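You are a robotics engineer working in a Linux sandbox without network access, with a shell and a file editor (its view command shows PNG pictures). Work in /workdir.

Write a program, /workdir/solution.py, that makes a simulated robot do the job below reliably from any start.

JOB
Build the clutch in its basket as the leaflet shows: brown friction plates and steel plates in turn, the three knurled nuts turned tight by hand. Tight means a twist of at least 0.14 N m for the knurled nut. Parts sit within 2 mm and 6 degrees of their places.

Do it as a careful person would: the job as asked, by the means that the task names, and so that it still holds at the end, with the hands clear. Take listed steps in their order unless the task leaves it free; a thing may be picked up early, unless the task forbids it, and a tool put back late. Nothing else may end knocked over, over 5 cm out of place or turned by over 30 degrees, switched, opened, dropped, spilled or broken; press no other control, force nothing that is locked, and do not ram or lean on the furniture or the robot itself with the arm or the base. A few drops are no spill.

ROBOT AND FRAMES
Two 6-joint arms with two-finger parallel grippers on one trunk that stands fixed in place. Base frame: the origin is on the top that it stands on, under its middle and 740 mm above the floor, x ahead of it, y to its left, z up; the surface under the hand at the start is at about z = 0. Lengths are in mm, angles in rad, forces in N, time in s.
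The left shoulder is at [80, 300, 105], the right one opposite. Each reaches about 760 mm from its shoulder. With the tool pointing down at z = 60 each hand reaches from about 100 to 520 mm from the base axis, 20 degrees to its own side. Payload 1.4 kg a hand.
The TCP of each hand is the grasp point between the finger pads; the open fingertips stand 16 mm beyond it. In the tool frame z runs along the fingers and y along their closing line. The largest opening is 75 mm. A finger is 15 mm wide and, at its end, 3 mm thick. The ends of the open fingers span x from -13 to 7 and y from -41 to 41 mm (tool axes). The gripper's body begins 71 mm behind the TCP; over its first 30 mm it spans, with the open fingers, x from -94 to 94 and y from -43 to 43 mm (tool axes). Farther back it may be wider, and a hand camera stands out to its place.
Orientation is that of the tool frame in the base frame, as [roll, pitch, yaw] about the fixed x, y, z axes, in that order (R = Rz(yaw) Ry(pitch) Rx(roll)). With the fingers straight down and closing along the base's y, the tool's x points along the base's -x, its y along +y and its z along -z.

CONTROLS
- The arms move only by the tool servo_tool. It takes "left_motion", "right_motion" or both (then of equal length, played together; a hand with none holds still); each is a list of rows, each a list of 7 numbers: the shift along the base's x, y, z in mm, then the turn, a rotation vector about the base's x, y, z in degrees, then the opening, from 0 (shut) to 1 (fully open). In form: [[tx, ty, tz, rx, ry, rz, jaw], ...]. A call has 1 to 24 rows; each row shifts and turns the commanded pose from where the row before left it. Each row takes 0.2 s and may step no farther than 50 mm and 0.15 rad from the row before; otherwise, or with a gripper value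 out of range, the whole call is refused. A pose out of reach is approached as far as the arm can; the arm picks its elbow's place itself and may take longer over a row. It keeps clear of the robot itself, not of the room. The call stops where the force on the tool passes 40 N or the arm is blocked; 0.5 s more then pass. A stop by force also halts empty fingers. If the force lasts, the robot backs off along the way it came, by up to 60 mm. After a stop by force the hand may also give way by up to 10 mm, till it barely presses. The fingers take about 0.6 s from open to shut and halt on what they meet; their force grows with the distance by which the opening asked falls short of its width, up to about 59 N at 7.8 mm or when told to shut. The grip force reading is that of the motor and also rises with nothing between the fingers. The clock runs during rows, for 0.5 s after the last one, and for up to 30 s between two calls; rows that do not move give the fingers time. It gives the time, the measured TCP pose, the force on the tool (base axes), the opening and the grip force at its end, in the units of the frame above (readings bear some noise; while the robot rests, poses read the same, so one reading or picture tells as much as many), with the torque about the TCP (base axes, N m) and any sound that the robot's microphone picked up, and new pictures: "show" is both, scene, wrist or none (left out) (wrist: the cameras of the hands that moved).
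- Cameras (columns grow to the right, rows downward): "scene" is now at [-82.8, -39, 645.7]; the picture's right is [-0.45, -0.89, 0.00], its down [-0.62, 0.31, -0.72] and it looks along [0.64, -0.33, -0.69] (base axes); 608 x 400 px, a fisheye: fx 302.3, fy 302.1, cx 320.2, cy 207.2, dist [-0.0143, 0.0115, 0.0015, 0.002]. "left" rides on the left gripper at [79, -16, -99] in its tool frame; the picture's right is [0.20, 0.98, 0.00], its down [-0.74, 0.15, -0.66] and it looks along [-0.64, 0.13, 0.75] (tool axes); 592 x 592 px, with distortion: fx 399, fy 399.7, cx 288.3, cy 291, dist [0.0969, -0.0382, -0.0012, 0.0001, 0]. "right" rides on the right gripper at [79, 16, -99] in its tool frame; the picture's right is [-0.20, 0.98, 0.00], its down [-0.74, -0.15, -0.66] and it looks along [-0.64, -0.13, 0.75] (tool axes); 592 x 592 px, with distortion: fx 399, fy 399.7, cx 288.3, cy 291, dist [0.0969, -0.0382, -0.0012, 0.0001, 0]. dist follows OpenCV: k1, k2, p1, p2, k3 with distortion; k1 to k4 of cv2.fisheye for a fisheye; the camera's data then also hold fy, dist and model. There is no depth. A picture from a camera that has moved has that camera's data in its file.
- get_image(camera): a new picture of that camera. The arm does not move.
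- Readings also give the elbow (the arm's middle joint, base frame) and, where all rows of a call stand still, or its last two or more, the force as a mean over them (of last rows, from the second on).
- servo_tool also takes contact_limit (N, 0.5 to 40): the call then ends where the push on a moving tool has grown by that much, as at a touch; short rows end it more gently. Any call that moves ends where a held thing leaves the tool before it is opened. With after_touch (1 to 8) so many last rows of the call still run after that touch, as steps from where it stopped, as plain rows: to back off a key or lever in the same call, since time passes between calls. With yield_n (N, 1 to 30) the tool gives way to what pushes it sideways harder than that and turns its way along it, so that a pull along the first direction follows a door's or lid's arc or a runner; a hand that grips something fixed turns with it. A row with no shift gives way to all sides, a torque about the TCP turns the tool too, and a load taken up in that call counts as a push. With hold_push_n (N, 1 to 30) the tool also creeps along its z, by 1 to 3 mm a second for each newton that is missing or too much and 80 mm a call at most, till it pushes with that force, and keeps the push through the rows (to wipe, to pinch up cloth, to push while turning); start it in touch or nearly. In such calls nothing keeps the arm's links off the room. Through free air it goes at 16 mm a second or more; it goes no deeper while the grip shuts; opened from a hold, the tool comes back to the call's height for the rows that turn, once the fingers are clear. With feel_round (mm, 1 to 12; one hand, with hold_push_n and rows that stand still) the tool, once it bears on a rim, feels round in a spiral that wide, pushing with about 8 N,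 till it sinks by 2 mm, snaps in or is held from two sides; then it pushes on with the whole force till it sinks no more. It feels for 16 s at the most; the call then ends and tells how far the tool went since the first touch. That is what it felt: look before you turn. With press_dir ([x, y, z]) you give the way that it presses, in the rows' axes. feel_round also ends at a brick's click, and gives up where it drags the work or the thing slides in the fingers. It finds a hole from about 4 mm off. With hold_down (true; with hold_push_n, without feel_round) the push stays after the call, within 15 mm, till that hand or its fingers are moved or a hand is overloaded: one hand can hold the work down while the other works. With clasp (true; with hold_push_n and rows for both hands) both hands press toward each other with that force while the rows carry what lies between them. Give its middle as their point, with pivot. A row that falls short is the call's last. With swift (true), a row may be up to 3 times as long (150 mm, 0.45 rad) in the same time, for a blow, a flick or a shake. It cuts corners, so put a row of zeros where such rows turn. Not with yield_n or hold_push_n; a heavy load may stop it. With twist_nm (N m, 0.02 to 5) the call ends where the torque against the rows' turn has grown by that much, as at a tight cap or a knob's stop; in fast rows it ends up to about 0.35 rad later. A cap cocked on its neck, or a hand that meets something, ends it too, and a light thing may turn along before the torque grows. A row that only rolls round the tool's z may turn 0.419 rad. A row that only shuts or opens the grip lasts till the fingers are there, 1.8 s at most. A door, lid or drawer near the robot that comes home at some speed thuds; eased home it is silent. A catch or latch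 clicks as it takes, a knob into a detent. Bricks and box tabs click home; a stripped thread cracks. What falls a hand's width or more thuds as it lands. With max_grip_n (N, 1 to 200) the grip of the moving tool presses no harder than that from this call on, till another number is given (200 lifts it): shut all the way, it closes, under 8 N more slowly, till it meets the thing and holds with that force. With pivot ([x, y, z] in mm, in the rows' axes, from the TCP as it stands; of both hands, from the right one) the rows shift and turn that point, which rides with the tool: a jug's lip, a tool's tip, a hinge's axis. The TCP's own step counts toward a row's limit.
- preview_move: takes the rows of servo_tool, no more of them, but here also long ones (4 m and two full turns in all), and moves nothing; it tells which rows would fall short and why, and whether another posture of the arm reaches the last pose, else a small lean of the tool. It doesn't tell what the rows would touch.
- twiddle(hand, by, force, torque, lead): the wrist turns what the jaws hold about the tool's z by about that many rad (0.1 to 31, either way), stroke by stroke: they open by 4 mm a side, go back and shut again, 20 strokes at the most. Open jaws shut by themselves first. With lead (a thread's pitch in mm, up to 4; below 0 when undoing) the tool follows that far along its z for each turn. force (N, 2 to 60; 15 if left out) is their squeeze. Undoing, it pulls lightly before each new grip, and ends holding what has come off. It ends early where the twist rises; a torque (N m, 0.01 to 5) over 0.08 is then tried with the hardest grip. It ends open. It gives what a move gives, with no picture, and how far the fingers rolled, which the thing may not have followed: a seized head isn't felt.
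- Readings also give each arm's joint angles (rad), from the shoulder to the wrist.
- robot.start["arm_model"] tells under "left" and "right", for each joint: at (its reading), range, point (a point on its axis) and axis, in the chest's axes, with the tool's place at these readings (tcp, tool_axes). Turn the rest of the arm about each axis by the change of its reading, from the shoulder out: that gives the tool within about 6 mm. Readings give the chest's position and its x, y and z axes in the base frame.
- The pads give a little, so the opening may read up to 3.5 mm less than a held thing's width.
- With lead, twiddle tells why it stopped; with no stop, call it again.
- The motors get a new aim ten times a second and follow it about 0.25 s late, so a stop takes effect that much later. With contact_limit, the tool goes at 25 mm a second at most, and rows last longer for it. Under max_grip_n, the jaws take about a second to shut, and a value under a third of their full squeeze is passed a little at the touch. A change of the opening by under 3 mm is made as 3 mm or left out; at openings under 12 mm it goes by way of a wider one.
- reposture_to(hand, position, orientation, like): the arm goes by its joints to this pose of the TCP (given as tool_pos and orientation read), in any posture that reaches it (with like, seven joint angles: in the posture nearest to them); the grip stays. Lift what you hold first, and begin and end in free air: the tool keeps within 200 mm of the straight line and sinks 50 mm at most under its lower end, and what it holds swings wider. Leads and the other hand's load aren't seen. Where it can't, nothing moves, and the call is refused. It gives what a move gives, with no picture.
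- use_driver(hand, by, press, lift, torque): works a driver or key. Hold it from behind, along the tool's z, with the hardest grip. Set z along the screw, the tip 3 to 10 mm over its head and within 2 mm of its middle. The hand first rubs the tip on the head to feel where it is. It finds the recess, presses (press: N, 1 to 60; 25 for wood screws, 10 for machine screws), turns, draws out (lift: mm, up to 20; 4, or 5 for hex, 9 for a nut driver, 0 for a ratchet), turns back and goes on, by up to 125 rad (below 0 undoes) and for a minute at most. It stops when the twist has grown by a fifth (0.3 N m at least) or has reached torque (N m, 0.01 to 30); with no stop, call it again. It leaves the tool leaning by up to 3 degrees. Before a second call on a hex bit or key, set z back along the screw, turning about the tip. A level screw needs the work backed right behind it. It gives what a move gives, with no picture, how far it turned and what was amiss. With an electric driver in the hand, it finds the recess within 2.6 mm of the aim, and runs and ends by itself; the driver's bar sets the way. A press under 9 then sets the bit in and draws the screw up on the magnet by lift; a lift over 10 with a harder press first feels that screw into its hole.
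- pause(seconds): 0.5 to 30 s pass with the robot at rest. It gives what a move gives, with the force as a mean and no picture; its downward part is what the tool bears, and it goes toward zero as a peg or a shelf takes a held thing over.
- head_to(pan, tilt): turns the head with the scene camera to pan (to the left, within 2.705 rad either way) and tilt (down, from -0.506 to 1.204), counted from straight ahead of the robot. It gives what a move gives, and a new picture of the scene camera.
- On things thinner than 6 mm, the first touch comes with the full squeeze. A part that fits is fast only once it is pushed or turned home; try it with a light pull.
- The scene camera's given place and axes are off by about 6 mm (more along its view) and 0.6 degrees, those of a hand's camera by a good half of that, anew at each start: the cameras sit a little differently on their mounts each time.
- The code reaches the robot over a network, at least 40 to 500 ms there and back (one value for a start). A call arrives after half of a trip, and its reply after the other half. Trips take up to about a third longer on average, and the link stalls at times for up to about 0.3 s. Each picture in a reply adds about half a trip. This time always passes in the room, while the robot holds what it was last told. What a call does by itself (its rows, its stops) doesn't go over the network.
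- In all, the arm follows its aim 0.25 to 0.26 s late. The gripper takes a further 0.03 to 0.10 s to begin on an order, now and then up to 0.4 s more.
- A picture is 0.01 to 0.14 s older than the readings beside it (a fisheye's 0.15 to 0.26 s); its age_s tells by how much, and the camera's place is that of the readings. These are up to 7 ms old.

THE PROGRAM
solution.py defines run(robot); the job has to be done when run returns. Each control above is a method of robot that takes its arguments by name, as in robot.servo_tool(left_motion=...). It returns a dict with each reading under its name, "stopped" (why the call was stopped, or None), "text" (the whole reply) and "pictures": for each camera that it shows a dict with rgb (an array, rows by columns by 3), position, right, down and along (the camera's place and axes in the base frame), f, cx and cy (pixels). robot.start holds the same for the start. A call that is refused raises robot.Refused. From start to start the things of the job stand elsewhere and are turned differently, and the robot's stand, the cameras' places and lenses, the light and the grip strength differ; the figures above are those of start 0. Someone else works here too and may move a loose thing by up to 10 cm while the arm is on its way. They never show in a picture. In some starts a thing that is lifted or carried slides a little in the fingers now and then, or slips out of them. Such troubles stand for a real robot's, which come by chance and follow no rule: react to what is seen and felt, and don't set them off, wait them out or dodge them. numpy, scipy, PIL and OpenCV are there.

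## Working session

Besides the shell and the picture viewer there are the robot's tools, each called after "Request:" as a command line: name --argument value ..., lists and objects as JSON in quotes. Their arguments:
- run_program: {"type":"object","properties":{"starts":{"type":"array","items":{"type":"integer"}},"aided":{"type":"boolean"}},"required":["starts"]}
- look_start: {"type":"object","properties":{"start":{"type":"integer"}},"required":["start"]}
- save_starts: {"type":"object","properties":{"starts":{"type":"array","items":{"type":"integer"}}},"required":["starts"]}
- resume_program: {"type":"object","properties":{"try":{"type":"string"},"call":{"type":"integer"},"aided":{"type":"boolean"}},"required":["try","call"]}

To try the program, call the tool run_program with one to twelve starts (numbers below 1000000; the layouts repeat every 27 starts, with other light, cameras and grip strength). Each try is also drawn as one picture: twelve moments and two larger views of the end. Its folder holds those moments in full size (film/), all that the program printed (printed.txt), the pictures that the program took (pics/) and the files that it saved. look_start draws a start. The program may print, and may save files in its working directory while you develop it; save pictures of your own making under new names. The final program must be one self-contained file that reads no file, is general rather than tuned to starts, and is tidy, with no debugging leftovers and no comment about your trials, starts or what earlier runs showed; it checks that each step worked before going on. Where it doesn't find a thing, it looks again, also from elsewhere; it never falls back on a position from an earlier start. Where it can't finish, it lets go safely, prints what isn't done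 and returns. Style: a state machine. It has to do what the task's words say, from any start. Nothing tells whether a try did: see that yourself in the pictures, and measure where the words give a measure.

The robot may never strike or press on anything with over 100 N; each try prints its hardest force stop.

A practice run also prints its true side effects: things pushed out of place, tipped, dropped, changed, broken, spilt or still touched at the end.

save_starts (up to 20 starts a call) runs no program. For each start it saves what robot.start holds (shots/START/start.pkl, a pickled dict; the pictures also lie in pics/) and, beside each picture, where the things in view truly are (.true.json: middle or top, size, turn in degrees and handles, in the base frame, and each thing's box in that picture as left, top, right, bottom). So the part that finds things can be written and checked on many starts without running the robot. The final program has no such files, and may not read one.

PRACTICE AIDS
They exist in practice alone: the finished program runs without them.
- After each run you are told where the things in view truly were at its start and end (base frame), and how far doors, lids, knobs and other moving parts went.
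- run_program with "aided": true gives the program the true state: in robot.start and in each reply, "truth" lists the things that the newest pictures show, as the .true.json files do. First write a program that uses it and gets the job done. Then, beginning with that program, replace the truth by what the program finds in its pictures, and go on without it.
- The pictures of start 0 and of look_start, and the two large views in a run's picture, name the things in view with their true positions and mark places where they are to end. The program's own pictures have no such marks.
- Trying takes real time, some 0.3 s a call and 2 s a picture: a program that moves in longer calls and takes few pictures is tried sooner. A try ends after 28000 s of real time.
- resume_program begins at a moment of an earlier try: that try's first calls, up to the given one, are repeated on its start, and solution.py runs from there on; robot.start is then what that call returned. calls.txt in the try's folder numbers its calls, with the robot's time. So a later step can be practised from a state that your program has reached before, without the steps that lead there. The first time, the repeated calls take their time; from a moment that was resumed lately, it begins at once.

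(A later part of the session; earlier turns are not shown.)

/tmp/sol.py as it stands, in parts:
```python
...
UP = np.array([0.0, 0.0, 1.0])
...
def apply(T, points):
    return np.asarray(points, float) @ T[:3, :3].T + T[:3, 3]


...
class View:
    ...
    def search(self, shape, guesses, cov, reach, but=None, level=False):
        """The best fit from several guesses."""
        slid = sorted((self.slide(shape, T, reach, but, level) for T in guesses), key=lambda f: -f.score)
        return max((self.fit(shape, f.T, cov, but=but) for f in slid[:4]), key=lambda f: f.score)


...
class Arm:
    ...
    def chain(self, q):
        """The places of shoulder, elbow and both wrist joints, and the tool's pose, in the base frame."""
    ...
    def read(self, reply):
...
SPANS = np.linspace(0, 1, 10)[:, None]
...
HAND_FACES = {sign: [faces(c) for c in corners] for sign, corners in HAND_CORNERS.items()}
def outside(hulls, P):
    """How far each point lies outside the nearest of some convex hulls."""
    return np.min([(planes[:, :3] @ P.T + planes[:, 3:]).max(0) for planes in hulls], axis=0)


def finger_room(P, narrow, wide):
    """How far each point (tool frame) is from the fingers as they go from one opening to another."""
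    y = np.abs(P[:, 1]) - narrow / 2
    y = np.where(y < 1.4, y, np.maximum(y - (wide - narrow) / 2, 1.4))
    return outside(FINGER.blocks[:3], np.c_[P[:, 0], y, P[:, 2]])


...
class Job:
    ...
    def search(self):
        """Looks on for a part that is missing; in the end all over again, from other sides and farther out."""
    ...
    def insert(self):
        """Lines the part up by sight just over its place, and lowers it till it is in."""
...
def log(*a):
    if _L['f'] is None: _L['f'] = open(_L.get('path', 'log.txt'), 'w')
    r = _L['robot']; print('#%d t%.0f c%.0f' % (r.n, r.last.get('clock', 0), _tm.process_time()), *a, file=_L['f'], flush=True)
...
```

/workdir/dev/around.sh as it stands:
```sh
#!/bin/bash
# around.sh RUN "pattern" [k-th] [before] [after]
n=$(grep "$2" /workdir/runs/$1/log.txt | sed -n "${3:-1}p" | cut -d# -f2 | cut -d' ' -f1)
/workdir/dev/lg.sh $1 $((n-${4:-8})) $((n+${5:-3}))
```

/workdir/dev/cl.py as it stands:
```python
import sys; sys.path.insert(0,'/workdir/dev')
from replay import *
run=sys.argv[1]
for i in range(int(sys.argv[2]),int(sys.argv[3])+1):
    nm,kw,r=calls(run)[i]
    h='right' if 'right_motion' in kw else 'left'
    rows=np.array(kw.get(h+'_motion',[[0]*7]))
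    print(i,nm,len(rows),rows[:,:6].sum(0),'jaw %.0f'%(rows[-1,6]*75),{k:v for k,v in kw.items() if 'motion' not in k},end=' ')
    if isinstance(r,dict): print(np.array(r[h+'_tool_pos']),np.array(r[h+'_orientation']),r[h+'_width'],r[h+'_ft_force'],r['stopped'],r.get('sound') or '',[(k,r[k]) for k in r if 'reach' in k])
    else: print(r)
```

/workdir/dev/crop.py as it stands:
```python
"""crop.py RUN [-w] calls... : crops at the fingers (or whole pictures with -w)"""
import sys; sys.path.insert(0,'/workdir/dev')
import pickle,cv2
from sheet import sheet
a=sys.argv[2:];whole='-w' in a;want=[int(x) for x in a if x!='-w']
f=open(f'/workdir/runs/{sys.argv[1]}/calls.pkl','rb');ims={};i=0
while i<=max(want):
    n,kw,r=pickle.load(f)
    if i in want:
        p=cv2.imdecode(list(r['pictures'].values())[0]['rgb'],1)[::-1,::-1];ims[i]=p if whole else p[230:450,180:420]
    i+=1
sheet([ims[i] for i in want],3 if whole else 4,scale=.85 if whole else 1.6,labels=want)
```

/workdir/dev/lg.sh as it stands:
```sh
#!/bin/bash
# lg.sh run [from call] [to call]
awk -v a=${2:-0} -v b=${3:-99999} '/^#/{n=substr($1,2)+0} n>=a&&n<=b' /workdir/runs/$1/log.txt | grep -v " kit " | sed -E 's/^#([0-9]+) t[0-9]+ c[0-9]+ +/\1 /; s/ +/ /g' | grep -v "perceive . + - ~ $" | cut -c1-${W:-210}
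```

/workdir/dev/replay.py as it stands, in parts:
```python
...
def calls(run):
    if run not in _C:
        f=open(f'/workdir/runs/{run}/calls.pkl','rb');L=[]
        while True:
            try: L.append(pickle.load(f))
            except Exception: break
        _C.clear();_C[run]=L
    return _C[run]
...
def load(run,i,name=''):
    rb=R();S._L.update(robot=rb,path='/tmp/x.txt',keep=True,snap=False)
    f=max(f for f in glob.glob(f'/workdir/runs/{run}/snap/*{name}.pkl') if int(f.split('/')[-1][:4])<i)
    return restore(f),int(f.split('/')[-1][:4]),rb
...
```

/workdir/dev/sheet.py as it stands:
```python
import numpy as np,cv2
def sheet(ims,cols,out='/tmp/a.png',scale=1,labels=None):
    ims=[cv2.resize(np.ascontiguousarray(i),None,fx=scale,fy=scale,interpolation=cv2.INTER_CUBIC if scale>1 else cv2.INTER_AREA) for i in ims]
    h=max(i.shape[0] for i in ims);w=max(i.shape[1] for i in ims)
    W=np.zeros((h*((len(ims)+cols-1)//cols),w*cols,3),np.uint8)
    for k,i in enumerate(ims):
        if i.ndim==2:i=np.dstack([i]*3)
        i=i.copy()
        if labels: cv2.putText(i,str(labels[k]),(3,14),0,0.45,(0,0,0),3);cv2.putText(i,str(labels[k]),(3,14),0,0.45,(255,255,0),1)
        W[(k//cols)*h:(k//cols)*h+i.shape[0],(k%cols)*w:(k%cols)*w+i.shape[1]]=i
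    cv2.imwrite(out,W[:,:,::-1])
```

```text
start 65: the program ran to its end; ended at 442 s after 219 calls; force stops 0; side effects: none; picture: runs/017_start65/film.png
truly, at the start (base frame, mm): friction plate middle [125.0, -38.0, 2.0], turned -91.0 degrees; friction plate middle [180.0, -265.0, 14.0], turned -96.0 degrees; steel clutch plate middle [320.0, 65.0, 13.0], turned -78.0 degrees; friction plate middle [180.0, 205.0, 14.0], turned -102.0 degrees; steel clutch plate middle [320.0, -265.0, 13.0], turned -70.0 degrees; friction plate middle [320.0, 205.0, 14.0], turned -108.0 degrees; pressure plate middle [299.0, -370.0, 20.0], turned -87.0 degrees; release bearing middle [159.0, -162.0, 5.0], turned -21.0 degrees; lifter pin middle [384.0, -449.0, 7.0], turned -90.0 degrees; clutch spring middle [519.0, 227.0, 14.0], turned 23.0 degrees; clutch spring middle [273.0, 314.0, 14.0], turned -9.0 degrees; clutch spring middle [403.0, -130.0, 14.0], turned 94.0 degrees; knurled nut middle [440.0, -139.0, 7.0], turned 74.0 degrees; knurled nut middle [399.0, -79.0, 7.0], turned 77.0 degrees; knurled nut middle [545.0, -323.0, 7.0], turned 42.0 degrees; clutch basket middle [290.0, -100.0, 55.0], turned -90.0 degrees
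truly, at the end (base frame, mm): friction plate middle [290.0, -100.0, 38.0], turned -150.0 degrees; steel clutch plate middle [290.0, -100.0, 51.0], turned -30.0 degrees; friction plate middle [290.0, -100.0, 48.0], turned -90.0 degrees; friction plate middle [290.0, -100.0, 43.0], turned -90.0 degrees; friction plate middle [182.0, 71.0, 14.0], turned -90.0 degrees; pressure plate middle [299.0, -370.0, 20.0], turned -87.0 degrees; release bearing middle [159.0, -162.0, 5.0], turned -21.0 degrees; clutch spring middle [519.0, 227.0, 14.0], turned 23.0 degrees; clutch spring middle [273.0, 314.0, 14.0], turned -9.0 degrees; spring retainer middle [425.0, 65.0, 22.0], turned -90.0 degrees; clutch spring middle [403.0, -130.0, 14.0], turned 94.0 degrees; spring retainer middle [425.0, 15.0, 22.0], turned -90.0 degrees; knurled nut middle [440.0, -139.0, 7.0], turned 74.0 degrees; knurled nut middle [399.0, -79.0, 7.0], turned 77.0 degrees; clutch basket middle [290.0, -100.0, 55.0], turned -90.0 degrees
Trouble: the friction plate is not in the fingers as it should be
Trouble: the friction plate is not in the fingers as it should be
Trouble: the friction plate is not in the fingers as it should be
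Trouble: the friction plate is not in the fingers as it should be
Trouble: the friction plate is not in the fingers as it should be
Trouble: the friction plate is not in the fingers as it should be
Trouble: the friction plate is not in the fingers as it should be
Trouble: the friction plate is not in the fingers as it should be
Trouble: the friction plate is not in the fingers as it should be
Trouble: the friction plate is not in the fingers as it should be
Trouble: the friction plate is not in the fingers as it should be
Trouble: the friction plate is not in the fingers as it should be
Trouble: the friction plate is not in the fingers as it should be
Trouble: the friction plate is not in the fingers as it should be
Trouble: the friction plate is not in the fingers as it should be
Trouble: the friction plate is not in the fingers as it should be
Trouble: the friction plate is not in the fingers as it should be
Trouble: the friction plate is not in the fingers as it should be
Trouble: the friction plate is not in the fingers as it should be
Trouble: the friction plate is not in the fingers as it should be
Trouble: the friction plate is not in the fingers as it should be
Trouble: the friction plate is not in the fingers as it should be
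Trouble: the friction plate is not in the fingers as it should be
Trouble: the friction plate is not in the fingers as it should be
Trouble: the friction plate is not in the fingers as it should be
Not done: 1 x friction plate, 1 x pressure plate, 1 x release bearing, 1 x lifter pin, 3 x spring, 3 x spring retainer, 3 x knurled nut
calls 219 cpu 148 MB 156 todo 13

start 66: the program ran to its end; ended at 1313 s after 593 calls; force stops 0; side effects: none; picture: runs/017_start66/film.png
truly, at the start (base frame, mm): friction plate middle [180.0, 65.0, 14.0], turned -90.0 degrees; steel clutch plate middle [180.0, -405.0, 13.0], turned -86.0 degrees; friction plate middle [181.0, -268.0, 26.0], turned -98.0 degrees; steel clutch plate middle [320.0, 65.0, 13.0], turned -78.0 degrees; friction plate middle [180.0, 205.0, 14.0], turned -102.0 degrees; steel clutch plate middle [320.0, -265.0, 13.0], turned -70.0 degrees; friction plate middle [320.0, 205.0, 14.0], turned -108.0 degrees; pressure plate middle [259.0, -329.0, 19.0], turned 69.0 degrees; release bearing middle [407.0, -271.0, 17.0], turned -157.0 degrees; clutch spring middle [535.0, 273.0, 14.0], turned -65.0 degrees; clutch spring middle [473.0, 4.0, 14.0], turned 84.0 degrees; clutch spring middle [463.0, 350.0, 14.0], turned -54.0 degrees; knurled nut middle [404.0, -181.0, 9.0], turned -29.0 degrees; knurled nut middle [333.0, -238.0, 12.0], turned 165.0 degrees; knurled nut middle [521.0, -297.0, 7.0], turned 177.0 degrees; clutch basket middle [290.0, -100.0, 55.0], turned -90.0 degrees
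truly, at the end (base frame, mm): friction plate middle [291.0, -100.0, 38.0], turned -152.0 degrees; friction plate middle [290.0, -100.0, 53.0], turned -152.0 degrees; friction plate middle [290.0, -100.0, 43.0], turned -92.0 degrees; friction plate middle [290.0, -100.0, 48.0], turned 148.0 degrees; pressure plate middle [290.0, -100.0, 65.0], turned 28.0 degrees; release bearing middle [290.0, -101.0, 75.0], turned -166.0 degrees; lifter pin middle [290.0, -101.0, 81.0], turned 71.0 degrees; clutch spring middle [277.0, -77.0, 75.0], turned -123.0 degrees; spring retainer middle [278.0, -77.0, 91.0], turned -125.0 degrees; clutch spring middle [316.0, -100.0, 75.0], turned -172.0 degrees; spring retainer middle [317.0, -101.0, 91.0], turned -162.0 degrees; clutch spring middle [277.0, -122.0, 75.0], turned -158.0 degrees; spring retainer middle [276.0, -122.0, 91.0], turned 161.0 degrees; knurled nut middle [276.0, -123.0, 100.0], turned -69.0 degrees; knurled nut middle [316.0, -101.0, 100.0], turned -138.0 degrees; knurled nut middle [277.0, -77.0, 100.0], turned -57.0 degrees
Trouble: there is no way to take the knurled nut
Trouble: there is no way to take the knurled nut
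Trouble: there is no way to take the knurled nut
Trouble: the pressure plate has slid in the fingers
Trouble: the fingers did not get round the spring retainer
Trouble: the fingers did not get round the spring retainer
calls 593 cpu 228 MB 158 todo 0

start 68: the program ran to its end; ended at 1377 s after 518 calls; force stops 0; side effects: none; picture: runs/017_start68/film.png
truly, at the start (base frame, mm): friction plate middle [257.0, -304.0, 2.0], turned -42.0 degrees; steel clutch plate middle [555.0, -513.0, 13.0], turned -41.0 degrees; friction plate middle [456.0, -414.0, 14.0], turned -51.0 degrees; steel clutch plate middle [322.0, -81.0, 13.0], turned -33.0 degrees; friction plate middle [124.0, -81.0, 14.0], turned -57.0 degrees; steel clutch plate middle [555.0, -315.0, 13.0], turned -25.0 degrees; friction plate middle [226.0, 21.0, 14.0], turned -62.0 degrees; pressure plate middle [613.0, -483.0, 19.0], turned 166.0 degrees; lifter pin middle [759.0, -298.0, 10.0], turned 174.0 degrees; clutch spring middle [85.0, 29.0, 14.0], turned -98.0 degrees; spring retainer middle [361.0, 28.0, 22.0], turned -45.0 degrees; clutch spring middle [399.0, 59.0, 14.0], turned -89.0 degrees; clutch spring middle [316.0, 228.0, 14.0], turned -157.0 degrees; knurled nut middle [571.0, -152.0, 7.0], turned 85.0 degrees; knurled nut middle [749.0, -242.0, 7.0], turned -68.0 degrees; clutch basket middle [417.0, -219.0, 55.0], turned -45.0 degrees
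truly, at the end (base frame, mm): friction plate middle [417.0, -220.0, 53.0], turned -105.0 degrees; friction plate middle [417.0, -219.0, 43.0], turned -105.0 degrees; friction plate middle [417.0, -219.0, 48.0], turned -165.0 degrees; friction plate middle [417.0, -219.0, 38.0], turned -165.0 degrees; pressure plate middle [417.0, -219.0, 65.0], turned -166.0 degrees; release bearing middle [417.0, -219.0, 75.0], turned 78.0 degrees; lifter pin middle [759.0, -298.0, 10.0], turned 174.0 degrees; clutch spring middle [85.0, 29.0, 14.0], turned -98.0 degrees; spring retainer middle [361.0, 28.0, 22.0], turned -45.0 degrees; clutch spring middle [399.0, 59.0, 14.0], turned -89.0 degrees; clutch spring middle [316.0, 228.0, 14.0], turned -157.0 degrees; spring retainer middle [431.0, -42.0, 22.0], turned -45.0 degrees; knurled nut middle [571.0, -152.0, 7.0], turned 85.0 degrees; knurled nut middle [546.0, -222.0, 7.0], turned -169.0 degrees; knurled nut middle [749.0, -242.0, 7.0], turned -68.0 degrees; clutch basket middle [417.0, -219.0, 55.0], turned -45.0 degrees
Trouble: the friction plate is not in the fingers as it should be
Trouble: the friction plate is not in the fingers as it should be
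Trouble: the friction plate is not in the fingers as it should be
Trouble: the lifter pin cannot be looked at
Trouble: the lifter pin cannot be looked at
Trouble: the lifter pin cannot be looked at
Trouble: the lifter pin cannot be looked at
Trouble: there is no way to take the lifter pin
Trouble: there is no way to take the lifter pin
Trouble: the lifter pin cannot be looked at
Trouble: there is no way to take the lifter pin
Trouble: there is no way to take the lifter pin
Trouble: there is no way to take the lifter pin
Trouble: the lifter pin cannot be looked at
Trouble: there is no way to take the lifter pin
Trouble: the right arm finds no free way
Trouble: the right arm finds no free way
Trouble: the right arm did not get through: row 20 (row 20: the arm would meet the robot's body; short by 15.0 mm and 0.07 rad)
Trouble: the right arm did not get through: row 1 (row 1: the arm would meet the robot's body; short by 30.0 mm and 0.122 rad)
Trouble: the right arm did not get through: row 1 (row 1: the arm would meet the robot's body; short by 28.0 mm and 0.122 rad)
Trouble: the right arm finds no free way
Trouble: the left arm finds no free way
Trouble: the left arm finds no free way
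Trouble: the left arm finds no free way
Trouble: the left arm finds no free way
Trouble: the left arm finds no free way
Trouble: the left arm finds no free way
Trouble: there is no way to take the lifter pin
Not done: 1 x lifter pin, 3 x spring, 3 x spring retainer, 3 x knurled nut
calls 518 cpu 395 MB 157 todo 10

start 69: the program ran to its end; ended at 770 s after 394 calls; force stops 0; side effects: none; picture: runs/017_start69/film.png
truly, at the start (base frame, mm): friction plate middle [225.0, -319.0, 2.0], turned -78.0 degrees; steel clutch plate middle [555.0, -513.0, 13.0], turned -41.0 degrees; friction plate middle [456.0, -414.0, 14.0], turned -51.0 degrees; steel clutch plate middle [322.0, -81.0, 13.0], turned -33.0 degrees; friction plate middle [124.0, -81.0, 14.0], turned -57.0 degrees; steel clutch plate middle [555.0, -315.0, 13.0], turned -25.0 degrees; friction plate middle [223.0, 18.0, 14.0], turned -63.0 degrees; pressure plate middle [628.0, -416.0, 21.0], turned 47.0 degrees; release bearing middle [551.0, -372.0, 13.0], turned -145.0 degrees; lifter pin middle [577.0, -110.0, 10.0], turned 134.0 degrees; clutch spring middle [334.0, 152.0, 14.0], turned -18.0 degrees; spring retainer middle [361.0, 28.0, 22.0], turned -45.0 degrees; clutch spring middle [367.0, 110.0, 14.0], turned -5.0 degrees; spring retainer middle [396.0, -7.0, 22.0], turned -45.0 degrees; clutch spring middle [123.0, 108.0, 14.0], turned -148.0 degrees; knurled nut middle [495.0, -81.0, 7.0], turned 87.0 degrees
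truly, at the end (base frame, mm): friction plate middle [417.0, -219.0, 53.0], turned -45.0 degrees; friction plate middle [418.0, -219.0, 43.0], turned -105.0 degrees; friction plate middle [418.0, -220.0, 48.0], turned -46.0 degrees; friction plate middle [417.0, -220.0, 38.0], turned -105.0 degrees; pressure plate middle [418.0, -219.0, 65.0], turned 74.0 degrees; release bearing middle [418.0, -219.0, 75.0], turned -110.0 degrees; lifter pin middle [418.0, -219.0, 81.0], turned -85.0 degrees; clutch spring middle [424.0, -246.0, 75.0], turned -112.0 degrees; spring retainer middle [391.0, -212.0, 91.0], turned -63.0 degrees; clutch spring middle [392.0, -212.0, 75.0], turned -179.0 degrees; spring retainer middle [362.0, -349.0, 2.0], turned 43.0 degrees; clutch spring middle [437.0, -201.0, 75.0], turned 129.0 degrees; spring retainer middle [436.0, -201.0, 91.0], turned -67.0 degrees; knurled nut middle [495.0, -81.0, 7.0], turned 87.0 degrees; knurled nut middle [644.0, -179.0, 7.0], turned -96.0 degrees; knurled nut middle [744.0, -220.0, 7.0], turned 10.0 degrees
Trouble: the fingers did not get round the spring
Trouble: the right arm cannot reach that far
Trouble: there is no place for the spring retainer
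Trouble: there is no place for the spring retainer
Trouble: there is no place for the spring retainer
Trouble: there is no place for the spring retainer
Trouble: there is no place for the spring retainer
Trouble: there is no place for the spring retainer
Trouble: there is no place for the spring retainer
Trouble: there is no place for the spring retainer
Trouble: there is no place for the spring retainer
Trouble: there is no place for the spring retainer
Trouble: there is no place for the spring retainer
Trouble: there is no place for the spring retainer
Trouble: there is no place for the spring retainer
Trouble: there is no place for the spring retainer
Trouble: there is no place for the spring retainer
Trouble: there is no place for the spring retainer
Trouble: there is no place for the spring retainer
Trouble: there is no place for the spring retainer
Trouble: there is no place for the spring retainer
Trouble: there is no place for the spring retainer
Trouble: there is no place for the spring retainer
Trouble: there is no place for the spring retainer
Trouble: there is no place for the spring retainer
Trouble: there is no place for the spring retainer
Not done: 1 x spring retainer, 3 x knurled nut
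calls 394 cpu 223 MB 154 todo 4

start 70: the program ran to its end; ended at 1174 s after 568 calls; force stops 0; side effects: none; picture: runs/017_start70/film.png
truly, at the start (base frame, mm): friction plate middle [250.0, -333.0, 2.0], turned -45.0 degrees; steel clutch plate middle [555.0, -513.0, 13.0], turned -41.0 degrees; friction plate middle [456.0, -414.0, 14.0], turned -51.0 degrees; steel clutch plate middle [320.0, -80.0, 13.0], turned -38.0 degrees; friction plate middle [124.0, -81.0, 14.0], turned -57.0 degrees; steel clutch plate middle [555.0, -315.0, 13.0], turned -25.0 degrees; friction plate middle [223.0, 18.0, 14.0], turned -63.0 degrees; pressure plate middle [626.0, -486.0, 23.0], turned 158.0 degrees; release bearing middle [497.0, -503.0, 13.0], turned -87.0 degrees; clutch spring middle [196.0, 154.0, 14.0], turned -132.0 degrees; clutch spring middle [155.0, 126.0, 14.0], turned -115.0 degrees; clutch spring middle [477.0, -95.0, 14.0], turned -63.0 degrees; leaflet middle [623.0, 19.0, 133.0], turned -44.0 degrees
truly, at the end (base frame, mm): friction plate middle [417.0, -219.0, 53.0], turned -107.0 degrees; friction plate middle [418.0, -219.0, 43.0], turned -107.0 degrees; friction plate middle [417.0, -219.0, 48.0], turned -107.0 degrees; friction plate middle [417.0, -219.0, 38.0], turned -46.0 degrees; pressure plate middle [417.0, -219.0, 65.0], turned -47.0 degrees; release bearing middle [417.0, -219.0, 75.0], turned -70.0 degrees; lifter pin middle [417.0, -219.0, 81.0], turned 166.0 degrees; clutch spring middle [391.0, -212.0, 75.0], turned -149.0 degrees; spring retainer middle [391.0, -212.0, 91.0], turned -81.0 degrees; clutch spring middle [423.0, -246.0, 75.0], turned 97.0 degrees; spring retainer middle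 [436.0, -201.0, 91.0], turned -75.0 degrees; spring retainer middle [423.0, -245.0, 91.0], turned -120.0 degrees; knurled nut middle [436.0, -201.0, 100.0], turned -27.0 degrees; knurled nut middle [392.0, -212.0, 100.0], turned -138.0 degrees; knurled nut middle [423.0, -245.0, 100.0], turned 26.0 degrees; clutch basket middle [417.0, -219.0, 55.0], turned -46.0 degrees
Trouble: the fingers did not get round the knurled nut
calls 568 cpu 155 MB 143 todo 0

start 73: the program ran to its end; ended at 675 s after 327 calls; force stops 0; side effects: none; picture: runs/017_start73/film.png
truly, at the start (base frame, mm): friction plate middle [220.0, -232.0, 3.0], turned -52.0 degrees; steel clutch plate middle [555.0, -513.0, 13.0], turned -41.0 degrees; friction plate middle [456.0, -415.0, 14.0], turned -51.0 degrees; steel clutch plate middle [322.0, -81.0, 13.0], turned -33.0 degrees; friction plate middle [124.0, -81.0, 14.0], turned -57.0 degrees; steel clutch plate middle [555.0, -315.0, 13.0], turned -25.0 degrees; friction plate middle [223.0, 18.0, 14.0], turned -63.0 degrees; pressure plate middle [730.0, -433.0, 16.0], turned 47.0 degrees; release bearing middle [331.0, -410.0, 5.0], turned -152.0 degrees; lifter pin middle [795.0, -350.0, 7.0], turned 136.0 degrees; clutch spring middle [147.0, 148.0, 14.0], turned 99.0 degrees; clutch spring middle [74.0, 108.0, 14.0], turned -48.0 degrees; clutch spring middle [316.0, 170.0, 14.0], turned -89.0 degrees; knurled nut middle [474.0, -114.0, 7.0], turned 84.0 degrees; knurled nut middle [679.0, -274.0, 19.0], turned 152.0 degrees; knurled nut middle [758.0, -247.0, 7.0], turned 58.0 degrees
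truly, at the end (base frame, mm): friction plate middle [418.0, -219.0, 48.0], turned -165.0 degrees; steel clutch plate middle [417.0, -220.0, 51.0], turned 135.0 degrees; friction plate middle [417.0, -218.0, 53.0], turned -105.0 degrees; friction plate middle [417.0, -220.0, 43.0], turned -105.0 degrees; friction plate middle [417.0, -219.0, 38.0], turned -45.0 degrees; pressure plate middle [460.0, -413.0, 22.0], turned 75.0 degrees; release bearing middle [331.0, -410.0, 5.0], turned -152.0 degrees; lifter pin middle [795.0, -350.0, 7.0], turned 136.0 degrees; clutch spring middle [147.0, 148.0, 14.0], turned 99.0 degrees; clutch spring middle [74.0, 108.0, 14.0], turned -48.0 degrees; clutch spring middle [316.0, 170.0, 14.0], turned -89.0 degrees; knurled nut middle [474.0, -114.0, 7.0], turned 84.0 degrees; knurled nut middle [679.0, -274.0, 19.0], turned 152.0 degrees; knurled nut middle [758.0, -247.0, 7.0], turned 58.0 degrees; clutch basket middle [417.0, -219.0, 55.0], turned -45.0 degrees
Trouble: the fingers missed the friction plate
Trouble: the fingers missed the friction plate
Trouble: the fingers missed the friction plate
Trouble: the fingers missed the friction plate
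Trouble: the pressure plate is not in the fingers as it should be
Trouble: the pressure plate is not in the fingers as it should be
Trouble: the pressure plate is not in the fingers as it should be
Trouble: the pressure plate is not in the fingers as it should be
Trouble: the pressure plate is not in the fingers as it should be
Trouble: the pressure plate is not in the fingers as it should be
Trouble: the pressure plate is not in the fingers as it should be
Trouble: the pressure plate is not in the fingers as it should be
Trouble: the pressure plate is not in the fingers as it should be
Trouble: the pressure plate is not in the fingers as it should be
Trouble: the pressure plate is not in the fingers as it should be
Trouble: the pressure plate is not in the fingers as it should be
Trouble: the pressure plate is not in the fingers as it should be
Trouble: the pressure plate is not in the fingers as it should be
Trouble: the pressure plate is not in the fingers as it should be
Trouble: the pressure plate is not in the fingers as it should be
Trouble: the pressure plate is not in the fingers as it should be
Trouble: the pressure plate is not in the fingers as it should be
Trouble: the pressure plate is not in the fingers as it should be
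Trouble: the pressure plate is not in the fingers as it should be
Trouble: the pressure plate is not in the fingers as it should be
Trouble: the pressure plate is not in the fingers as it should be
Trouble: the pressure plate is not in the fingers as it should be
Trouble: the pressure plate is not in the fingers as it should be
Trouble: the pressure plate is not in the fingers as it should be
Not done: 1 x pressure plate, 1 x release bearing, 1 x lifter pin, 3 x spring, 3 x spring retainer, 3 x knurled nut
calls 327 cpu 228 MB 157 todo 12

start 77: the program ran to its end; ended at 704 s after 340 calls; force stops 0; side effects: cl washer2 is still touched; picture: runs/017_start77/film.png
truly, at the start (base frame, mm): friction plate middle [180.0, 65.0, 14.0], turned -90.0 degrees; steel clutch plate middle [180.0, -405.0, 13.0], turned -86.0 degrees; friction plate middle [180.0, -265.0, 14.0], turned -96.0 degrees; steel clutch plate middle [320.0, 65.0, 13.0], turned -78.0 degrees; friction plate middle [180.0, 205.0, 14.0], turned -102.0 degrees; steel clutch plate middle [320.0, -265.0, 13.0], turned -70.0 degrees; friction plate middle [320.0, 205.0, 14.0], turned -108.0 degrees; pressure plate middle [285.0, -376.0, 19.0], turned 30.0 degrees; release bearing middle [305.0, -280.0, 14.0], turned 88.0 degrees; clutch spring middle [465.0, 351.0, 14.0], turned 12.0 degrees; clutch spring middle [547.0, 259.0, 14.0], turned 142.0 degrees; clutch spring middle [404.0, -154.0, 14.0], turned 112.0 degrees; knurled nut middle [449.0, -155.0, 7.0], turned 130.0 degrees; knurled nut middle [480.0, -301.0, 7.0], turned -18.0 degrees; knurled nut middle [385.0, -355.0, 7.0], turned -84.0 degrees; clutch basket middle [290.0, -100.0, 55.0], turned -90.0 degrees
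truly, at the end (base frame, mm): friction plate middle [290.0, -99.0, 53.0], turned -150.0 degrees; pressure plate middle [290.0, -100.0, 65.0], turned 29.0 degrees; release bearing middle [290.0, -100.0, 75.0], turned 59.0 degrees; clutch spring middle [465.0, 46.0, 8.0], turned 1.0 degrees; spring retainer middle [425.0, 115.0, 22.0], turned -90.0 degrees; clutch spring middle [700.0, 209.0, 8.0], turned -68.0 degrees; spring retainer middle [424.0, 65.0, 22.0], turned -84.0 degrees; clutch spring middle [316.0, -100.0, 75.0], turned 112.0 degrees; spring retainer middle [423.0, 15.0, 62.0], turned -90.0 degrees; knurled nut middle [385.0, -355.0, 7.0], turned -84.0 degrees; leaflet middle [580.0, -26.0, 133.0], turned -89.0 degrees; clutch basket middle [290.0, -100.0, 55.0], turned -90.0 degrees
Trouble: the right arm did not get through: stopped in row 4 (right hand): the held thing left the tool; the commanded pose is now the measured one
Trouble: there is no way to take the friction plate
Trouble: there is no way to take the friction plate
Trouble: there is no way to take the friction plate
Trouble: there is no way to take the friction plate
Trouble: the fingers missed the spring
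Trouble: the fingers missed the spring
Trouble: the fingers missed the spring
Trouble: the left arm did not get through: stopped in row 11 (left hand): the held thing left the tool; the commanded pose is now the measured one
Trouble: there is no place for the spring retainer
Trouble: there is no place for the spring retainer
Trouble: there is no place for the spring retainer
Trouble: there is no place for the spring retainer
Trouble: there is no place for the spring retainer
Trouble: there is no place for the spring retainer
Trouble: there is no place for the spring retainer
Trouble: there is no place for the spring retainer
Trouble: there is no place for the spring retainer
Trouble: there is no place for the spring retainer
Trouble: there is no place for the spring retainer
Trouble: there is no place for the spring retainer
Trouble: there is no place for the spring retainer
Trouble: there is no place for the spring retainer
Trouble: there is no place for the spring retainer
Trouble: there is no place for the spring retainer
Trouble: there is no place for the spring retainer
Trouble: there is no place for the spring retainer
Trouble: there is no place for the spring retainer
Trouble: there is no place for the spring retainer
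Trouble: there is no place for the spring retainer
Trouble: the right arm finds no free way
Not done: 2 x spring, 3 x spring retainer, 3 x knurled nut
calls 340 cpu 205 MB 155 todo 8

start 61: the program ran to its end; ended at 899 s after 394 calls; force stops 0; side effects: none; picture: runs/017_start61/film.png
truly, at the start (base frame, mm): friction plate middle [221.0, -342.0, 2.0], turned -62.0 degrees; steel clutch plate middle [555.0, -513.0, 13.0], turned -41.0 degrees; friction plate middle [456.0, -414.0, 14.0], turned -51.0 degrees; steel clutch plate middle [322.0, -81.0, 13.0], turned -33.0 degrees; friction plate middle [124.0, -81.0, 14.0], turned -57.0 degrees; steel clutch plate middle [555.0, -315.0, 13.0], turned -25.0 degrees; friction plate middle [223.0, 18.0, 14.0], turned -63.0 degrees; pressure plate middle [684.0, -470.0, 18.0], turned 29.0 degrees; release bearing middle [653.0, -592.0, 5.0], turned 174.0 degrees; clutch spring middle [123.0, 104.0, 14.0], turned -55.0 degrees; clutch spring middle [410.0, 163.0, 14.0], turned 141.0 degrees; clutch spring middle [278.0, 267.0, 14.0], turned 12.0 degrees; knurled nut middle [505.0, -153.0, 7.0], turned -19.0 degrees; knurled nut middle [606.0, -150.0, 7.0], turned -100.0 degrees; knurled nut middle [617.0, -382.0, 7.0], turned -125.0 degrees; leaflet middle [659.0, -5.0, 133.0], turned -45.0 degrees
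truly, at the end (base frame, mm): friction plate middle [417.0, -219.0, 53.0], turned 15.0 degrees; steel clutch plate middle [418.0, -219.0, 51.0], turned 134.0 degrees; friction plate middle [417.0, -219.0, 43.0], turned 75.0 degrees; friction plate middle [417.0, -219.0, 48.0], turned -105.0 degrees; friction plate middle [416.0, -219.0, 38.0], turned -45.0 degrees; pressure plate middle [322.0, -82.0, 22.0], turned 72.0 degrees; lifter pin middle [482.0, -121.0, 10.0], turned 11.0 degrees; clutch spring middle [123.0, 104.0, 14.0], turned -55.0 degrees; spring retainer middle [361.0, 28.0, 22.0], turned -45.0 degrees; clutch spring middle [410.0, 163.0, 14.0], turned 141.0 degrees; spring retainer middle [396.0, -7.0, 22.0], turned -45.0 degrees; clutch spring middle [278.0, 267.0, 14.0], turned 12.0 degrees; spring retainer middle [431.0, -42.0, 22.0], turned -45.0 degrees; knurled nut middle [505.0, -153.0, 7.0], turned -19.0 degrees; knurled nut middle [606.0, -150.0, 7.0], turned -100.0 degrees; clutch basket middle [417.0, -219.0, 55.0], turned -45.0 degrees
Trouble: the friction plate is not in the fingers as it should be
Trouble: the friction plate is not in the fingers as it should be
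Trouble: the friction plate is not in the fingers as it should be
Trouble: the fingers missed the friction plate
Trouble: the fingers missed the friction plate
Trouble: there is no way to take the pressure plate
Trouble: there is no way to take the pressure plate
Trouble: there is no way to take the pressure plate
Trouble: the left arm finds no free way
Trouble: the left arm finds no free way
Trouble: the pressure plate is not in the fingers as it should be
Trouble: the pressure plate is not in the fingers as it should be
Trouble: the pressure plate is not in the fingers as it should be
Trouble: the pressure plate is not in the fingers as it should be
Trouble: the pressure plate is not in the fingers as it should be
Trouble: the pressure plate is not in the fingers as it should be
Trouble: the pressure plate is not in the fingers as it should be
Trouble: the pressure plate is not in the fingers as it should be
Trouble: the pressure plate is not in the fingers as it should be
Trouble: the pressure plate is not in the fingers as it should be
Trouble: the pressure plate is not in the fingers as it should be
Trouble: the pressure plate is not in the fingers as it should be
Trouble: the pressure plate is not in the fingers as it should be
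Trouble: the pressure plate is not in the fingers as it should be
Trouble: the pressure plate is not in the fingers as it should be
Trouble: the pressure plate is not in the fingers as it should be
Trouble: the pressure plate is not in the fingers as it should be
Trouble: the pressure plate is not in the fingers as it should be
Trouble: the pressure plate is not in the fingers as it should be
Trouble: the pressure plate is not in the fingers as it should be
Not done: 1 x pressure plate, 1 x release bearing, 1 x lifter pin, 3 x spring, 3 x spring retainer, 3 x knurled nut
calls 394 cpu 339 MB 157 todo 12
```

```bash
cd /workdir && W=170 dev/around.sh 017_start82 TROUBLE 1 8 3; W=170 dev/around.sh 017_start65 TROUBLE 1 8 3
```

```text
144 seated S 0.71 n0 (-0.3,-0.2,50.5 t0 y-0) off [-0.3 -0.2 -0.0|-0.1 -0.1 -0.0] TRUE(-1.0,0.0,51.0 t0 y-90 z[50.0, 52.0]) turn -0.1
144 == choose todo13
144 == inspect F(29.8,304.8,13.7 t0 y42)s1.0TRUE(30.0,305.0,14.0 t0 y-108 z[12.0, 15.0]) 
144 plan F(29.8,304.8,13.7 t0 y42)s1.0 r cost 9.6 slant 41 w19 held [ 4.07 48. 13.24] q [1.03 0.73 1.34 0.45 1.75 0.21] -> seat (0.0,0.0,64.0 t0 y60)
146 perceive r + ret(134.9,214.8,22.0 t1 y0)s2.0 - ret(134.8,214.8,22.0 t0 y0)s1.6 ~ spr(249.9,375.9,13.9 t1 y-0)s1.0
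146 == grasp F(29.6,304.5,14.1 t0 y42)s1.8TRUE(30.0,305.0,14.0 t0 y-108 z[12.0, 15.0]) 
150 grip 0 -> 17.4 tool (57.5,265.2,25.6 t139 y-138)
152 weigh False 0.00 [0.0 0.0 0.0|0.0 0.0 0.0] part (28.1,301.8,48.5 t1 y42) w17.4 F [ 0.3 1. -0.6] TRUE(29.0,303.0,48.0 t1 y-108 z[44.0, 51.0])
152 !! TROUBLE the friction plate is not in the fingers as it should be
152 == recover 
153 weigh False 0.00 [0.0 0.0 0.0|0.0 0.0 0.0] part (28.1,301.7,48.6 t1 y42) w17.4 F [ 1. 0.8 -1.6] TRUE(29.0,303.0,48.0 t1 y-108 z[45.0, 51.0])
153 == carry 
154 == insert 
155 weigh False 0.00 [0.0 0.0 0.0|0.0 0.0 0.0] part (0.2,0.7,114.6 t1 y60) w17.4 F [ 0.5 0.2 -0.1] TRUE(0.0,2.0,114.0 t1 y-90 z[112.0, 117.0])
155 !! TROUBLE the friction plate is not in the fingers as it should be
155 == recover 
134 seated S 0.72 n0 (-0.1,0.2,50.4 t0 y0) off [-0.1 0.2 -0.1|-0.1 -0.0 -0.0] TRUE(0.0,0.0,51.0 t0 y-30 z[50.0, 52.0]) turn 0.0
134 == choose todo13
134 == inspect F(29.9,304.5,13.9 t0 y42)s1.0TRUE(30.0,305.0,14.0 t0 y-108 z[12.0, 15.0]) 
134 plan F(29.9,304.5,13.9 t0 y42)s1.0 r cost 9.5 slant 41 w19 held [ 4.07 48. 13.24] q [1.1 0.67 1.42 0.32 1.81 0.2 ] -> seat (0.0,0.0,64.0 t0 y60)
136 == grasp F(29.4,304.2,14.2 t0 y42)s1.8TRUE(30.0,305.0,14.0 t0 y-108 z[12.0, 15.0]) 
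140 grip 0 -> 17.4 tool (57.5,265.1,25.4 t139 y-138)
142 weigh False 0.00 [0.0 0.0 0.0|0.0 0.0 0.0] part (27.3,299.1,48.7 t1 y42) w17.4 F [ 0. 1.1 -1.3] TRUE(28.0,301.0,47.0 t1 y-108 z[44.0, 50.0])
142 !! TROUBLE the friction plate is not in the fingers as it should be
142 == recover 
143 weigh False 0.00 [0.0 0.0 0.0|0.0 0.0 0.0] part (27.2,299.0,48.9 t1 y42) w17.4 F [-0.1 0.3 -0.4] TRUE(28.0,301.0,48.0 t1 y-108 z[45.0, 51.0])
143 == carry 
144 == insert 
145 weigh False 0.00 [0.0 0.0 0.0|0.0 0.0 0.0] part (-2.2,3.8,117.1 t0 y60) w17.2 F [ 1.3 0.6 -0.1] TRUE(-2.0,5.0,116.0 t0 y-90 z[114.0, 118.0])
145 !! TROUBLE the friction plate is not in the fingers as it should be
145 == recover 
```

```bash
cd /workdir && python dev/crop.py 017_start82 -w 146 152 155 && W=170 dev/around.sh 017_start73 "pressure plate is not" 1 8 0;  W=170 dev/around.sh 017_start61 "pressure plate is not" 1 8 0; W=170 dev/around.sh 017_start61 "friction plate is not" 1 8 0;W=170 dev/around.sh 017_start68 "friction plate is not" 1 8 0
```

```text
242 perceive r + - ~ pin(174.5,-363.0,8.1 t94 y101)s1.3 PP(69.7,-376.8,17.1 t8 y93)s2.6
242 == grasp PP(69.7,-376.8,17.1 t8 y93)s2.6TRUE(70.0,-372.6,16.0 t7 y2 z[0.0, 33.0]) 
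247 grip 0 -> 30.7 tool (64.9,-370.6,30.7 t132 y105)
249 weigh False 0.00 [0.0 0.0 0.0|0.0 0.0 0.0] part (65.4,-371.4,37.9 t7 y-147) w30.7 F [ 4. -0.9 -1.3] TRUE(64.3,-369.8,36.0 t7 y2 z[20.0, 52.0])
249 !! TROUBLE the pressure plate is not in the fingers as it should be
249 == recover 
323 perceive r + - ~ PP(13.6,-366.5,17.9 t8 y76)s2.5
323 == grasp PP(13.6,-366.5,17.9 t8 y76)s2.5TRUE(11.3,-366.3,18.0 t9 y-16 z[-3.0, 38.0]) 
329 grip 0 -> 30.6 tool (11.0,-362.2,33.2 t140 y116)
331 weigh False 0.00 [0.0 0.0 0.0|0.0 0.0 0.0] part (9.9,-360.4,43.9 t8 y-163) w30.6 F [ 0.1 -0.1 -1.5] TRUE(9.9,-360.6,45.0 t8 y-16 z[25.0, 65.0])
331 !! TROUBLE the pressure plate is not in the fingers as it should be
331 == recover 
132 == grasp F(-224.8,52.5,2.2 t1 y43)s2.2TRUE(-225.6,51.6,2.0 t0 y-107 z[0.0, 3.0]) 
137 grip 75 -> 72.0 tool (-220.3,52.6,17.8 t179 y103)
139 !! TROUBLE the friction plate is not in the fingers as it should be
139 == recover 
147 == grasp F(-173.3,53.3,2.0 t0 y3)s2.2TRUE(-173.2,53.0,2.0 t0 y-87 z[0.0, 3.0]) 
152 grip 75 -> 72.0 tool (-169.1,54.0,18.0 t179 y123)
154 !! TROUBLE the friction plate is not in the fingers as it should be
154 == recover 
```

View /tmp/a.png

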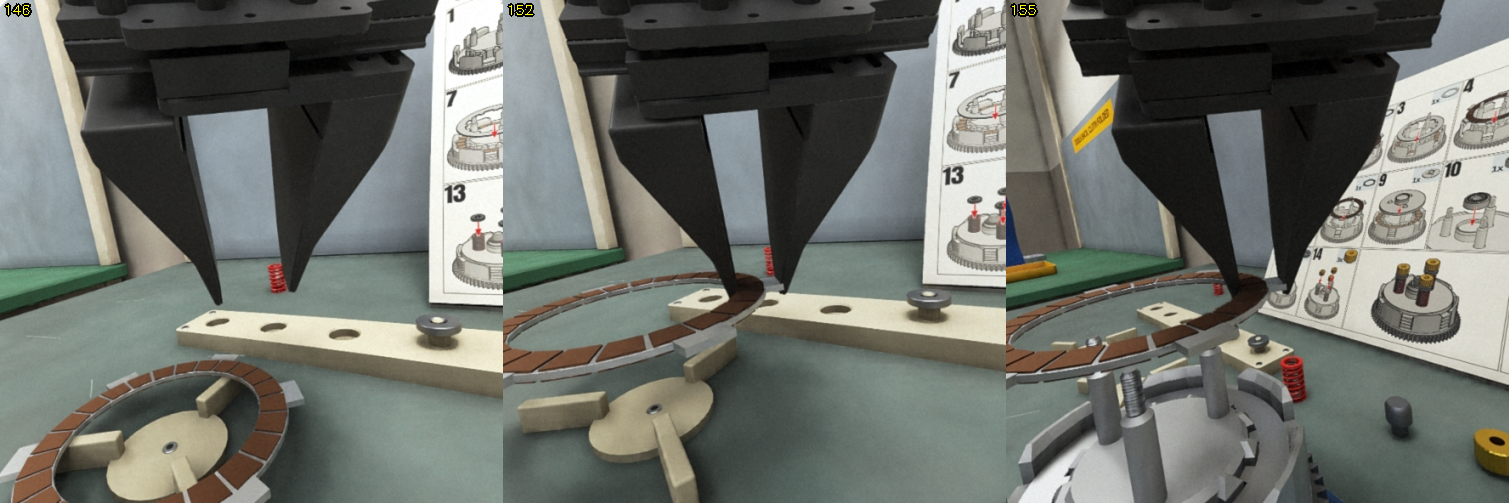

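```bash
cd /workdir && cat > dev/grasps.py <<'E'
import re,sys,glob
kinds=sys.argv[2].split(',')
for f in sorted(glob.glob('/workdir/runs/%s*/log.txt'%sys.argv[1])):
    L=open(f).read().split('\n');plan=''
    for i,l in enumerate(L):
        if ' plan ' in l and 'cost' in l: plan=re.search(r'\) ?s[\d.]+ (. cost.*?) q ',l)[1]
        m=re.search(r'== grasp (\w+)(\(.*?\))',l)
        if not m or m[1] not in kinds: continue
        g='';res='?'
        for k in L[i+1:i+200]:
            if ' grip ' in k and not g: g=re.search(r'-> (.*)',k)[1]
            if 'TROUBLE' in k: res=k.split('TROUBLE')[1];break
            if '== choose' in k or 'run_down' in k: res='ok';break
        z=float(m[2].split(',')[2].split()[0])
        if len(sys.argv)>3 and z>float(sys.argv[3]): continue
        print(f.split('/')[3][9:],l.split()[0],m[1],m[2],re.sub(' +',' ',plan),'|',g,'|',res[:40])
E
python dev/grasps.py 017 F,S 9
```

```text
58 #153 F (-162.7,59.4,2.0 t0 y54) r cost 6.1 slant 0 w69 held [ 0.5 0. 14.9] | 71.6 tool (-162.9,59.5,17.3 t180 y114) | ok
61 #132 F (-224.8,52.5,2.2 t1 y43) r cost 6.5 slant 0 w69 held [ 0.5 0. 14.9] | 72.0 tool (-220.3,52.6,17.8 t179 y103) |  the friction plate is not in the finger
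61 #145 F (-226.0,53.5,2.1 t1 y44) r cost 6.0 slant 0 w69 held [ 0.5 0. 14.9] | 72.0 tool (-221.5,53.8,18.2 t178 y104) |  the friction plate is not in the finger
61 #158 F (-222.3,55.1,2.2 t1 y44) r cost 5.9 slant 0 w69 held [ 0.5 0. 14.9] | 72.0 tool (-218.3,54.8,18.1 t178 y104) |  the friction plate is not in the finger
61 #171 F (-219.0,55.0,2.1 t1 y43) r cost 5.9 slant 0 w69 held [ 0.5 0. 14.9] | 74.8 tool (-214.1,54.5,18.5 t178 y103) |  the fingers missed the friction plate
61 #180 F (-222.7,54.6,2.9 t0 y44) r cost 6.2 slant 0 w69 held [ 0.5 0. 14.9] | 73.2 tool (-220.9,59.1,19.0 t178 y164) |  the fingers missed the friction plate
61 #189 F (-222.7,57.3,2.4 t1 y43) r cost 5.6 slant 0 w69 held [ 0.5 0. 14.9] | 72.0 tool (-218.8,56.7,18.2 t179 y103) | ok
65 #31 F (-164.7,61.5,1.7 t0 y-1) r cost 7.9 slant 0 w19 held [ 0.5 48. 14.9] | 17.6 tool (-123.6,38.0,16.7 t180 y-121) | ok
68 #147 F (-173.3,53.3,2.0 t0 y3) r cost 6.9 slant 0 w69 held [ 0.5 0. 14.9] | 72.0 tool (-169.1,54.0,18.0 t179 y123) |  the friction plate is not in the finger
68 #162 F (-178.4,53.1,3.7 t1 y3) r cost 6.7 slant 0 w69 held [ 0.5 0. 14.9] | 72.0 tool (-174.3,54.3,19.3 t178 y123) |  the friction plate is not in the finger
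68 #177 F (-180.5,54.6,2.0 t0 y3) r cost 7.1 slant 0 w69 held [ 0.5 0. 14.9] | 72.0 tool (-180.9,59.0,18.4 t179 y-177) |  the friction plate is not in the finger
68 #194 F (-181.3,57.1,0.7 t0 y2) r cost 8.1 slant 0 w69 held [ 0.5 0. 14.9] | 72.0 tool (-177.3,58.2,17.0 t179 y121) | ok
69 #169 F (-205.9,64.4,1.9 t0 y27) r cost 8.0 slant 0 w69 held [ 0.5 0. 14.9] | 71.9 tool (-206.0,64.0,18.4 t180 y87) | ok
70 #160 F (-198.8,37.4,1.8 t0 y-0) r cost 6.3 slant 0 w69 held [ 0.5 0. 14.9] | 71.8 tool (-198.3,36.8,17.5 t180 y180) | ok
73 #116 F (-148.5,130.8,3.2 t2 y53) r cost 5.5 slant 0 w69 held [ 0.5 0. 12. ] | 71.0 tool (-143.8,128.0,17.9 t177 y-127) | ok
77 #149 S (53.4,-175.8,8.1 t9 y20) r cost 1.9 slant 0 w16 held [ 0.5 43. 15.3] | 14.8 tool (48.5,-218.4,21.1 t171 y170) | ok
```

```bash
cd /workdir && grep -n "no free way\|did not get through" runs/017_start{58,68,63,61,77}/log.txt | sed -E 's/runs.017_start//; s/log.txt:[0-9]+://; s/t[0-9]+ c[0-9]+ !! TROUBLE//' | cut -c1-100 | awk '{print $1,$3,$5,$6}' | uniq -c | tr '\n' ';'; echo; W=150 dev/around.sh 017_start58 "no free way" 1 3 4;  W=150 dev/around.sh 017_start61 "no free way" 1 3 4
```

```text
      1 58/#214 right finds no;      2 58/#233 left finds no;      1 58/#257 left finds no;      1 58/#267 left finds no;      1 58/#316 right finds no;      1 58/#338 right did not;      2 58/#340 right finds no;      1 58/#347 right finds no;      1 58/#349 right finds no;      1 58/#391 left finds no;      1 58/#396 left finds no;      2 68/#367 right finds no;      1 68/#379 right did not;      1 68/#380 right did not;      1 68/#381 right did not;      1 68/#402 right finds no;      2 68/#433 left finds no;      2 68/#454 left finds no;      1 68/#483 left finds no;      1 68/#491 left finds no;      1 63/#648 right finds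 no;      1 61/#291 left finds no;      1 61/#299 left finds no;      1 77/#137 right did not;      1 77/#303 left did not;      1 77/#340 right finds no;
212 perceive r + - ~ pin(-38.6,-435.1,10.2 t1 y-0)s2.2
212 plan pin(-38.6,-435.1,10.2 t1 y-0)s2.2 None
212 == make_room pin(-38.6,-435.1,10.2 t1 y-0)s2.2TRUE(-42.4,-432.7,10.0 t0 y114 z[0.0, 21.0]) 
212 !! TROUBLE there is no way to take the lifter pin
212 == recover 
212 == choose todo10
212 == choose todo10
212 == search 
214 == choose todo10
214 == search 
214 !! TROUBLE the right arm finds no free way
214 == recover 
214 == choose todo10
214 == search 
216 == choose todo10
216 == search 
218 == choose todo10
218 == search 
289 == choose todo12
289 == search 
291 == choose todo12
291 == search 
291 !! TROUBLE the left arm finds no free way
291 == recover 
291 == choose todo12
291 == search 
293 == choose todo12
293 == search 
295 perceive l + ret(134.9,165.1,22.0 t0 y-0)s1.9 - ~ 
295 == choose todo12
295 == search 
```

```bash
cd /workdir && cat > /tmp/d.py <<'E'
import sys; sys.path.insert(0,'/workdir/dev')
from replay import *
for run,i in (('017_start58',338),('017_start68',379),('017_start68',380),('016_start53',645)):
    job,n,rb=load(run,i+1);arm=job.world.right;r=calls(run)[i][2];arm.read(r);q=arm.q
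    joints,T=arm.chain(q)
    foot, upper_arm = (apply(inv(T), P) for P in (arm.foot - SPANS * 105 * UP, joints[0] + SPANS * (joints[1] - joints[0])))
    body, camera = ([planes] for planes in HAND_FACES[arm.sign])
    trunk = np.outer(np.linspace(0,600,40), UP)
    print(run,i,q,'tcp',T[:3,3],'joints',joints.round().tolist(),'z',T[:3,2],'x',T[:3,0])
    print('   body',outside(body, foot).min(),outside(body,upper_arm).min(),'cam',outside(camera, foot).min(),outside(camera, upper_arm).min(),'fing',finger_room(foot, 60, 60).min(),'trunk',outside(HAND_FACES[1],apply(inv(T),trunk)).min(), 'left q',np.array(r['left_joint angles']))
E
python /tmp/d.py; W=170 dev/lg.sh 017_start63 560 590 | grep -v stroke | head -40
```

```text
017_start58 338 [2.29 0.27 1.23 1.27 1.58 0.59] tcp [-209.1  -26.5  197.9] joints [[47.0, -285.0, 105.0], [0.0, -231.0, 359.0], [-158.0, -50.0, 436.0], [-175.0, -30.0, 366.0]] z [-0.23  0.27 -0.93] x [ 0.09 -0.95 -0.3 ]
   body 301.20522323606883 154.4701091395784 cam 278.94616486030276 158.29277471383216 fing 304.14093477412564 trunk 111.17861810468418 left q [-1.7   0.04  0.    1.51  1.44  1.57  0.  ]
017_start68 379 [ 2.35 -0.12  1.19  1.3   1.54  0.35] tcp [-172.8  -91.2  339.1] joints [[46.0, -286.0, 105.0], [69.0, -309.0, 367.0], [-61.0, -177.0, 538.0], [-98.0, -140.0, 486.0]] z [-0.51  0.48 -0.71] x [ 0.23 -0.72 -0.66]
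   body 346.7498599391626 183.5183012548751 cam 202.89171375259687 134.54295874001022 fing 349.62608476413084 trunk 83.73238810569015 left q [-1.69  0.04  0.    1.51  1.44  1.57  0.01]
017_start68 380 [ 2.34 -0.12  1.19  1.3   1.53  0.35] tcp [-173.5  -92.1  339.3] joints [[46.0, -286.0, 105.0], [69.0, -309.0, 367.0], [-61.0, -177.0, 538.0], [-97.0, -139.0, 486.0]] z [-0.52  0.48 -0.71] x [ 0.23 -0.72 -0.65]
   body 346.14013733030856 183.82321025490234 cam 204.36905048638698 134.41377023318208 fing 349.01920481538474 trunk 83.16318418720735 left q [-1.69  0.04  0.    1.51  1.44  1.57  0.01]
016_start53 645 [ 2.11 -0.21  1.9   1.42  1.6   0.96] tcp [ -68.5 -146.7  152.9] joints [[50.0, -283.0, 105.0], [78.0, -331.0, 363.0], [-50.0, -116.0, 395.0], [-52.0, -114.0, 321.0]] z [ 0.01  0.04 -1.  ] x [-0.41 -0.91 -0.04]
   body 135.53441928545712 119.13430018864395 cam 175.9808604972527 157.48944246189086 fing 133.78759805462101 trunk 68.4302844382938 left q [-1.7   0.05  0.    1.5   1.46  1.57  0.  ]
561 == choose todo1
561 == search 
563 == choose todo1
563 == search 
565 == choose todo1
565 == search 
567 == choose todo1
567 == search 
569 == choose todo1
569 == search 
571 == choose todo1
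571 == search 
573 == choose todo1
573 == search 
576 == choose todo1
576 == search 
578 == choose todo1
578 == search 
580 == choose todo1
580 == search 
582 == choose todo1
582 == search 
584 == choose todo1
584 == search 
586 == choose todo1
586 == search 
589 == choose todo1
589 == search 
```

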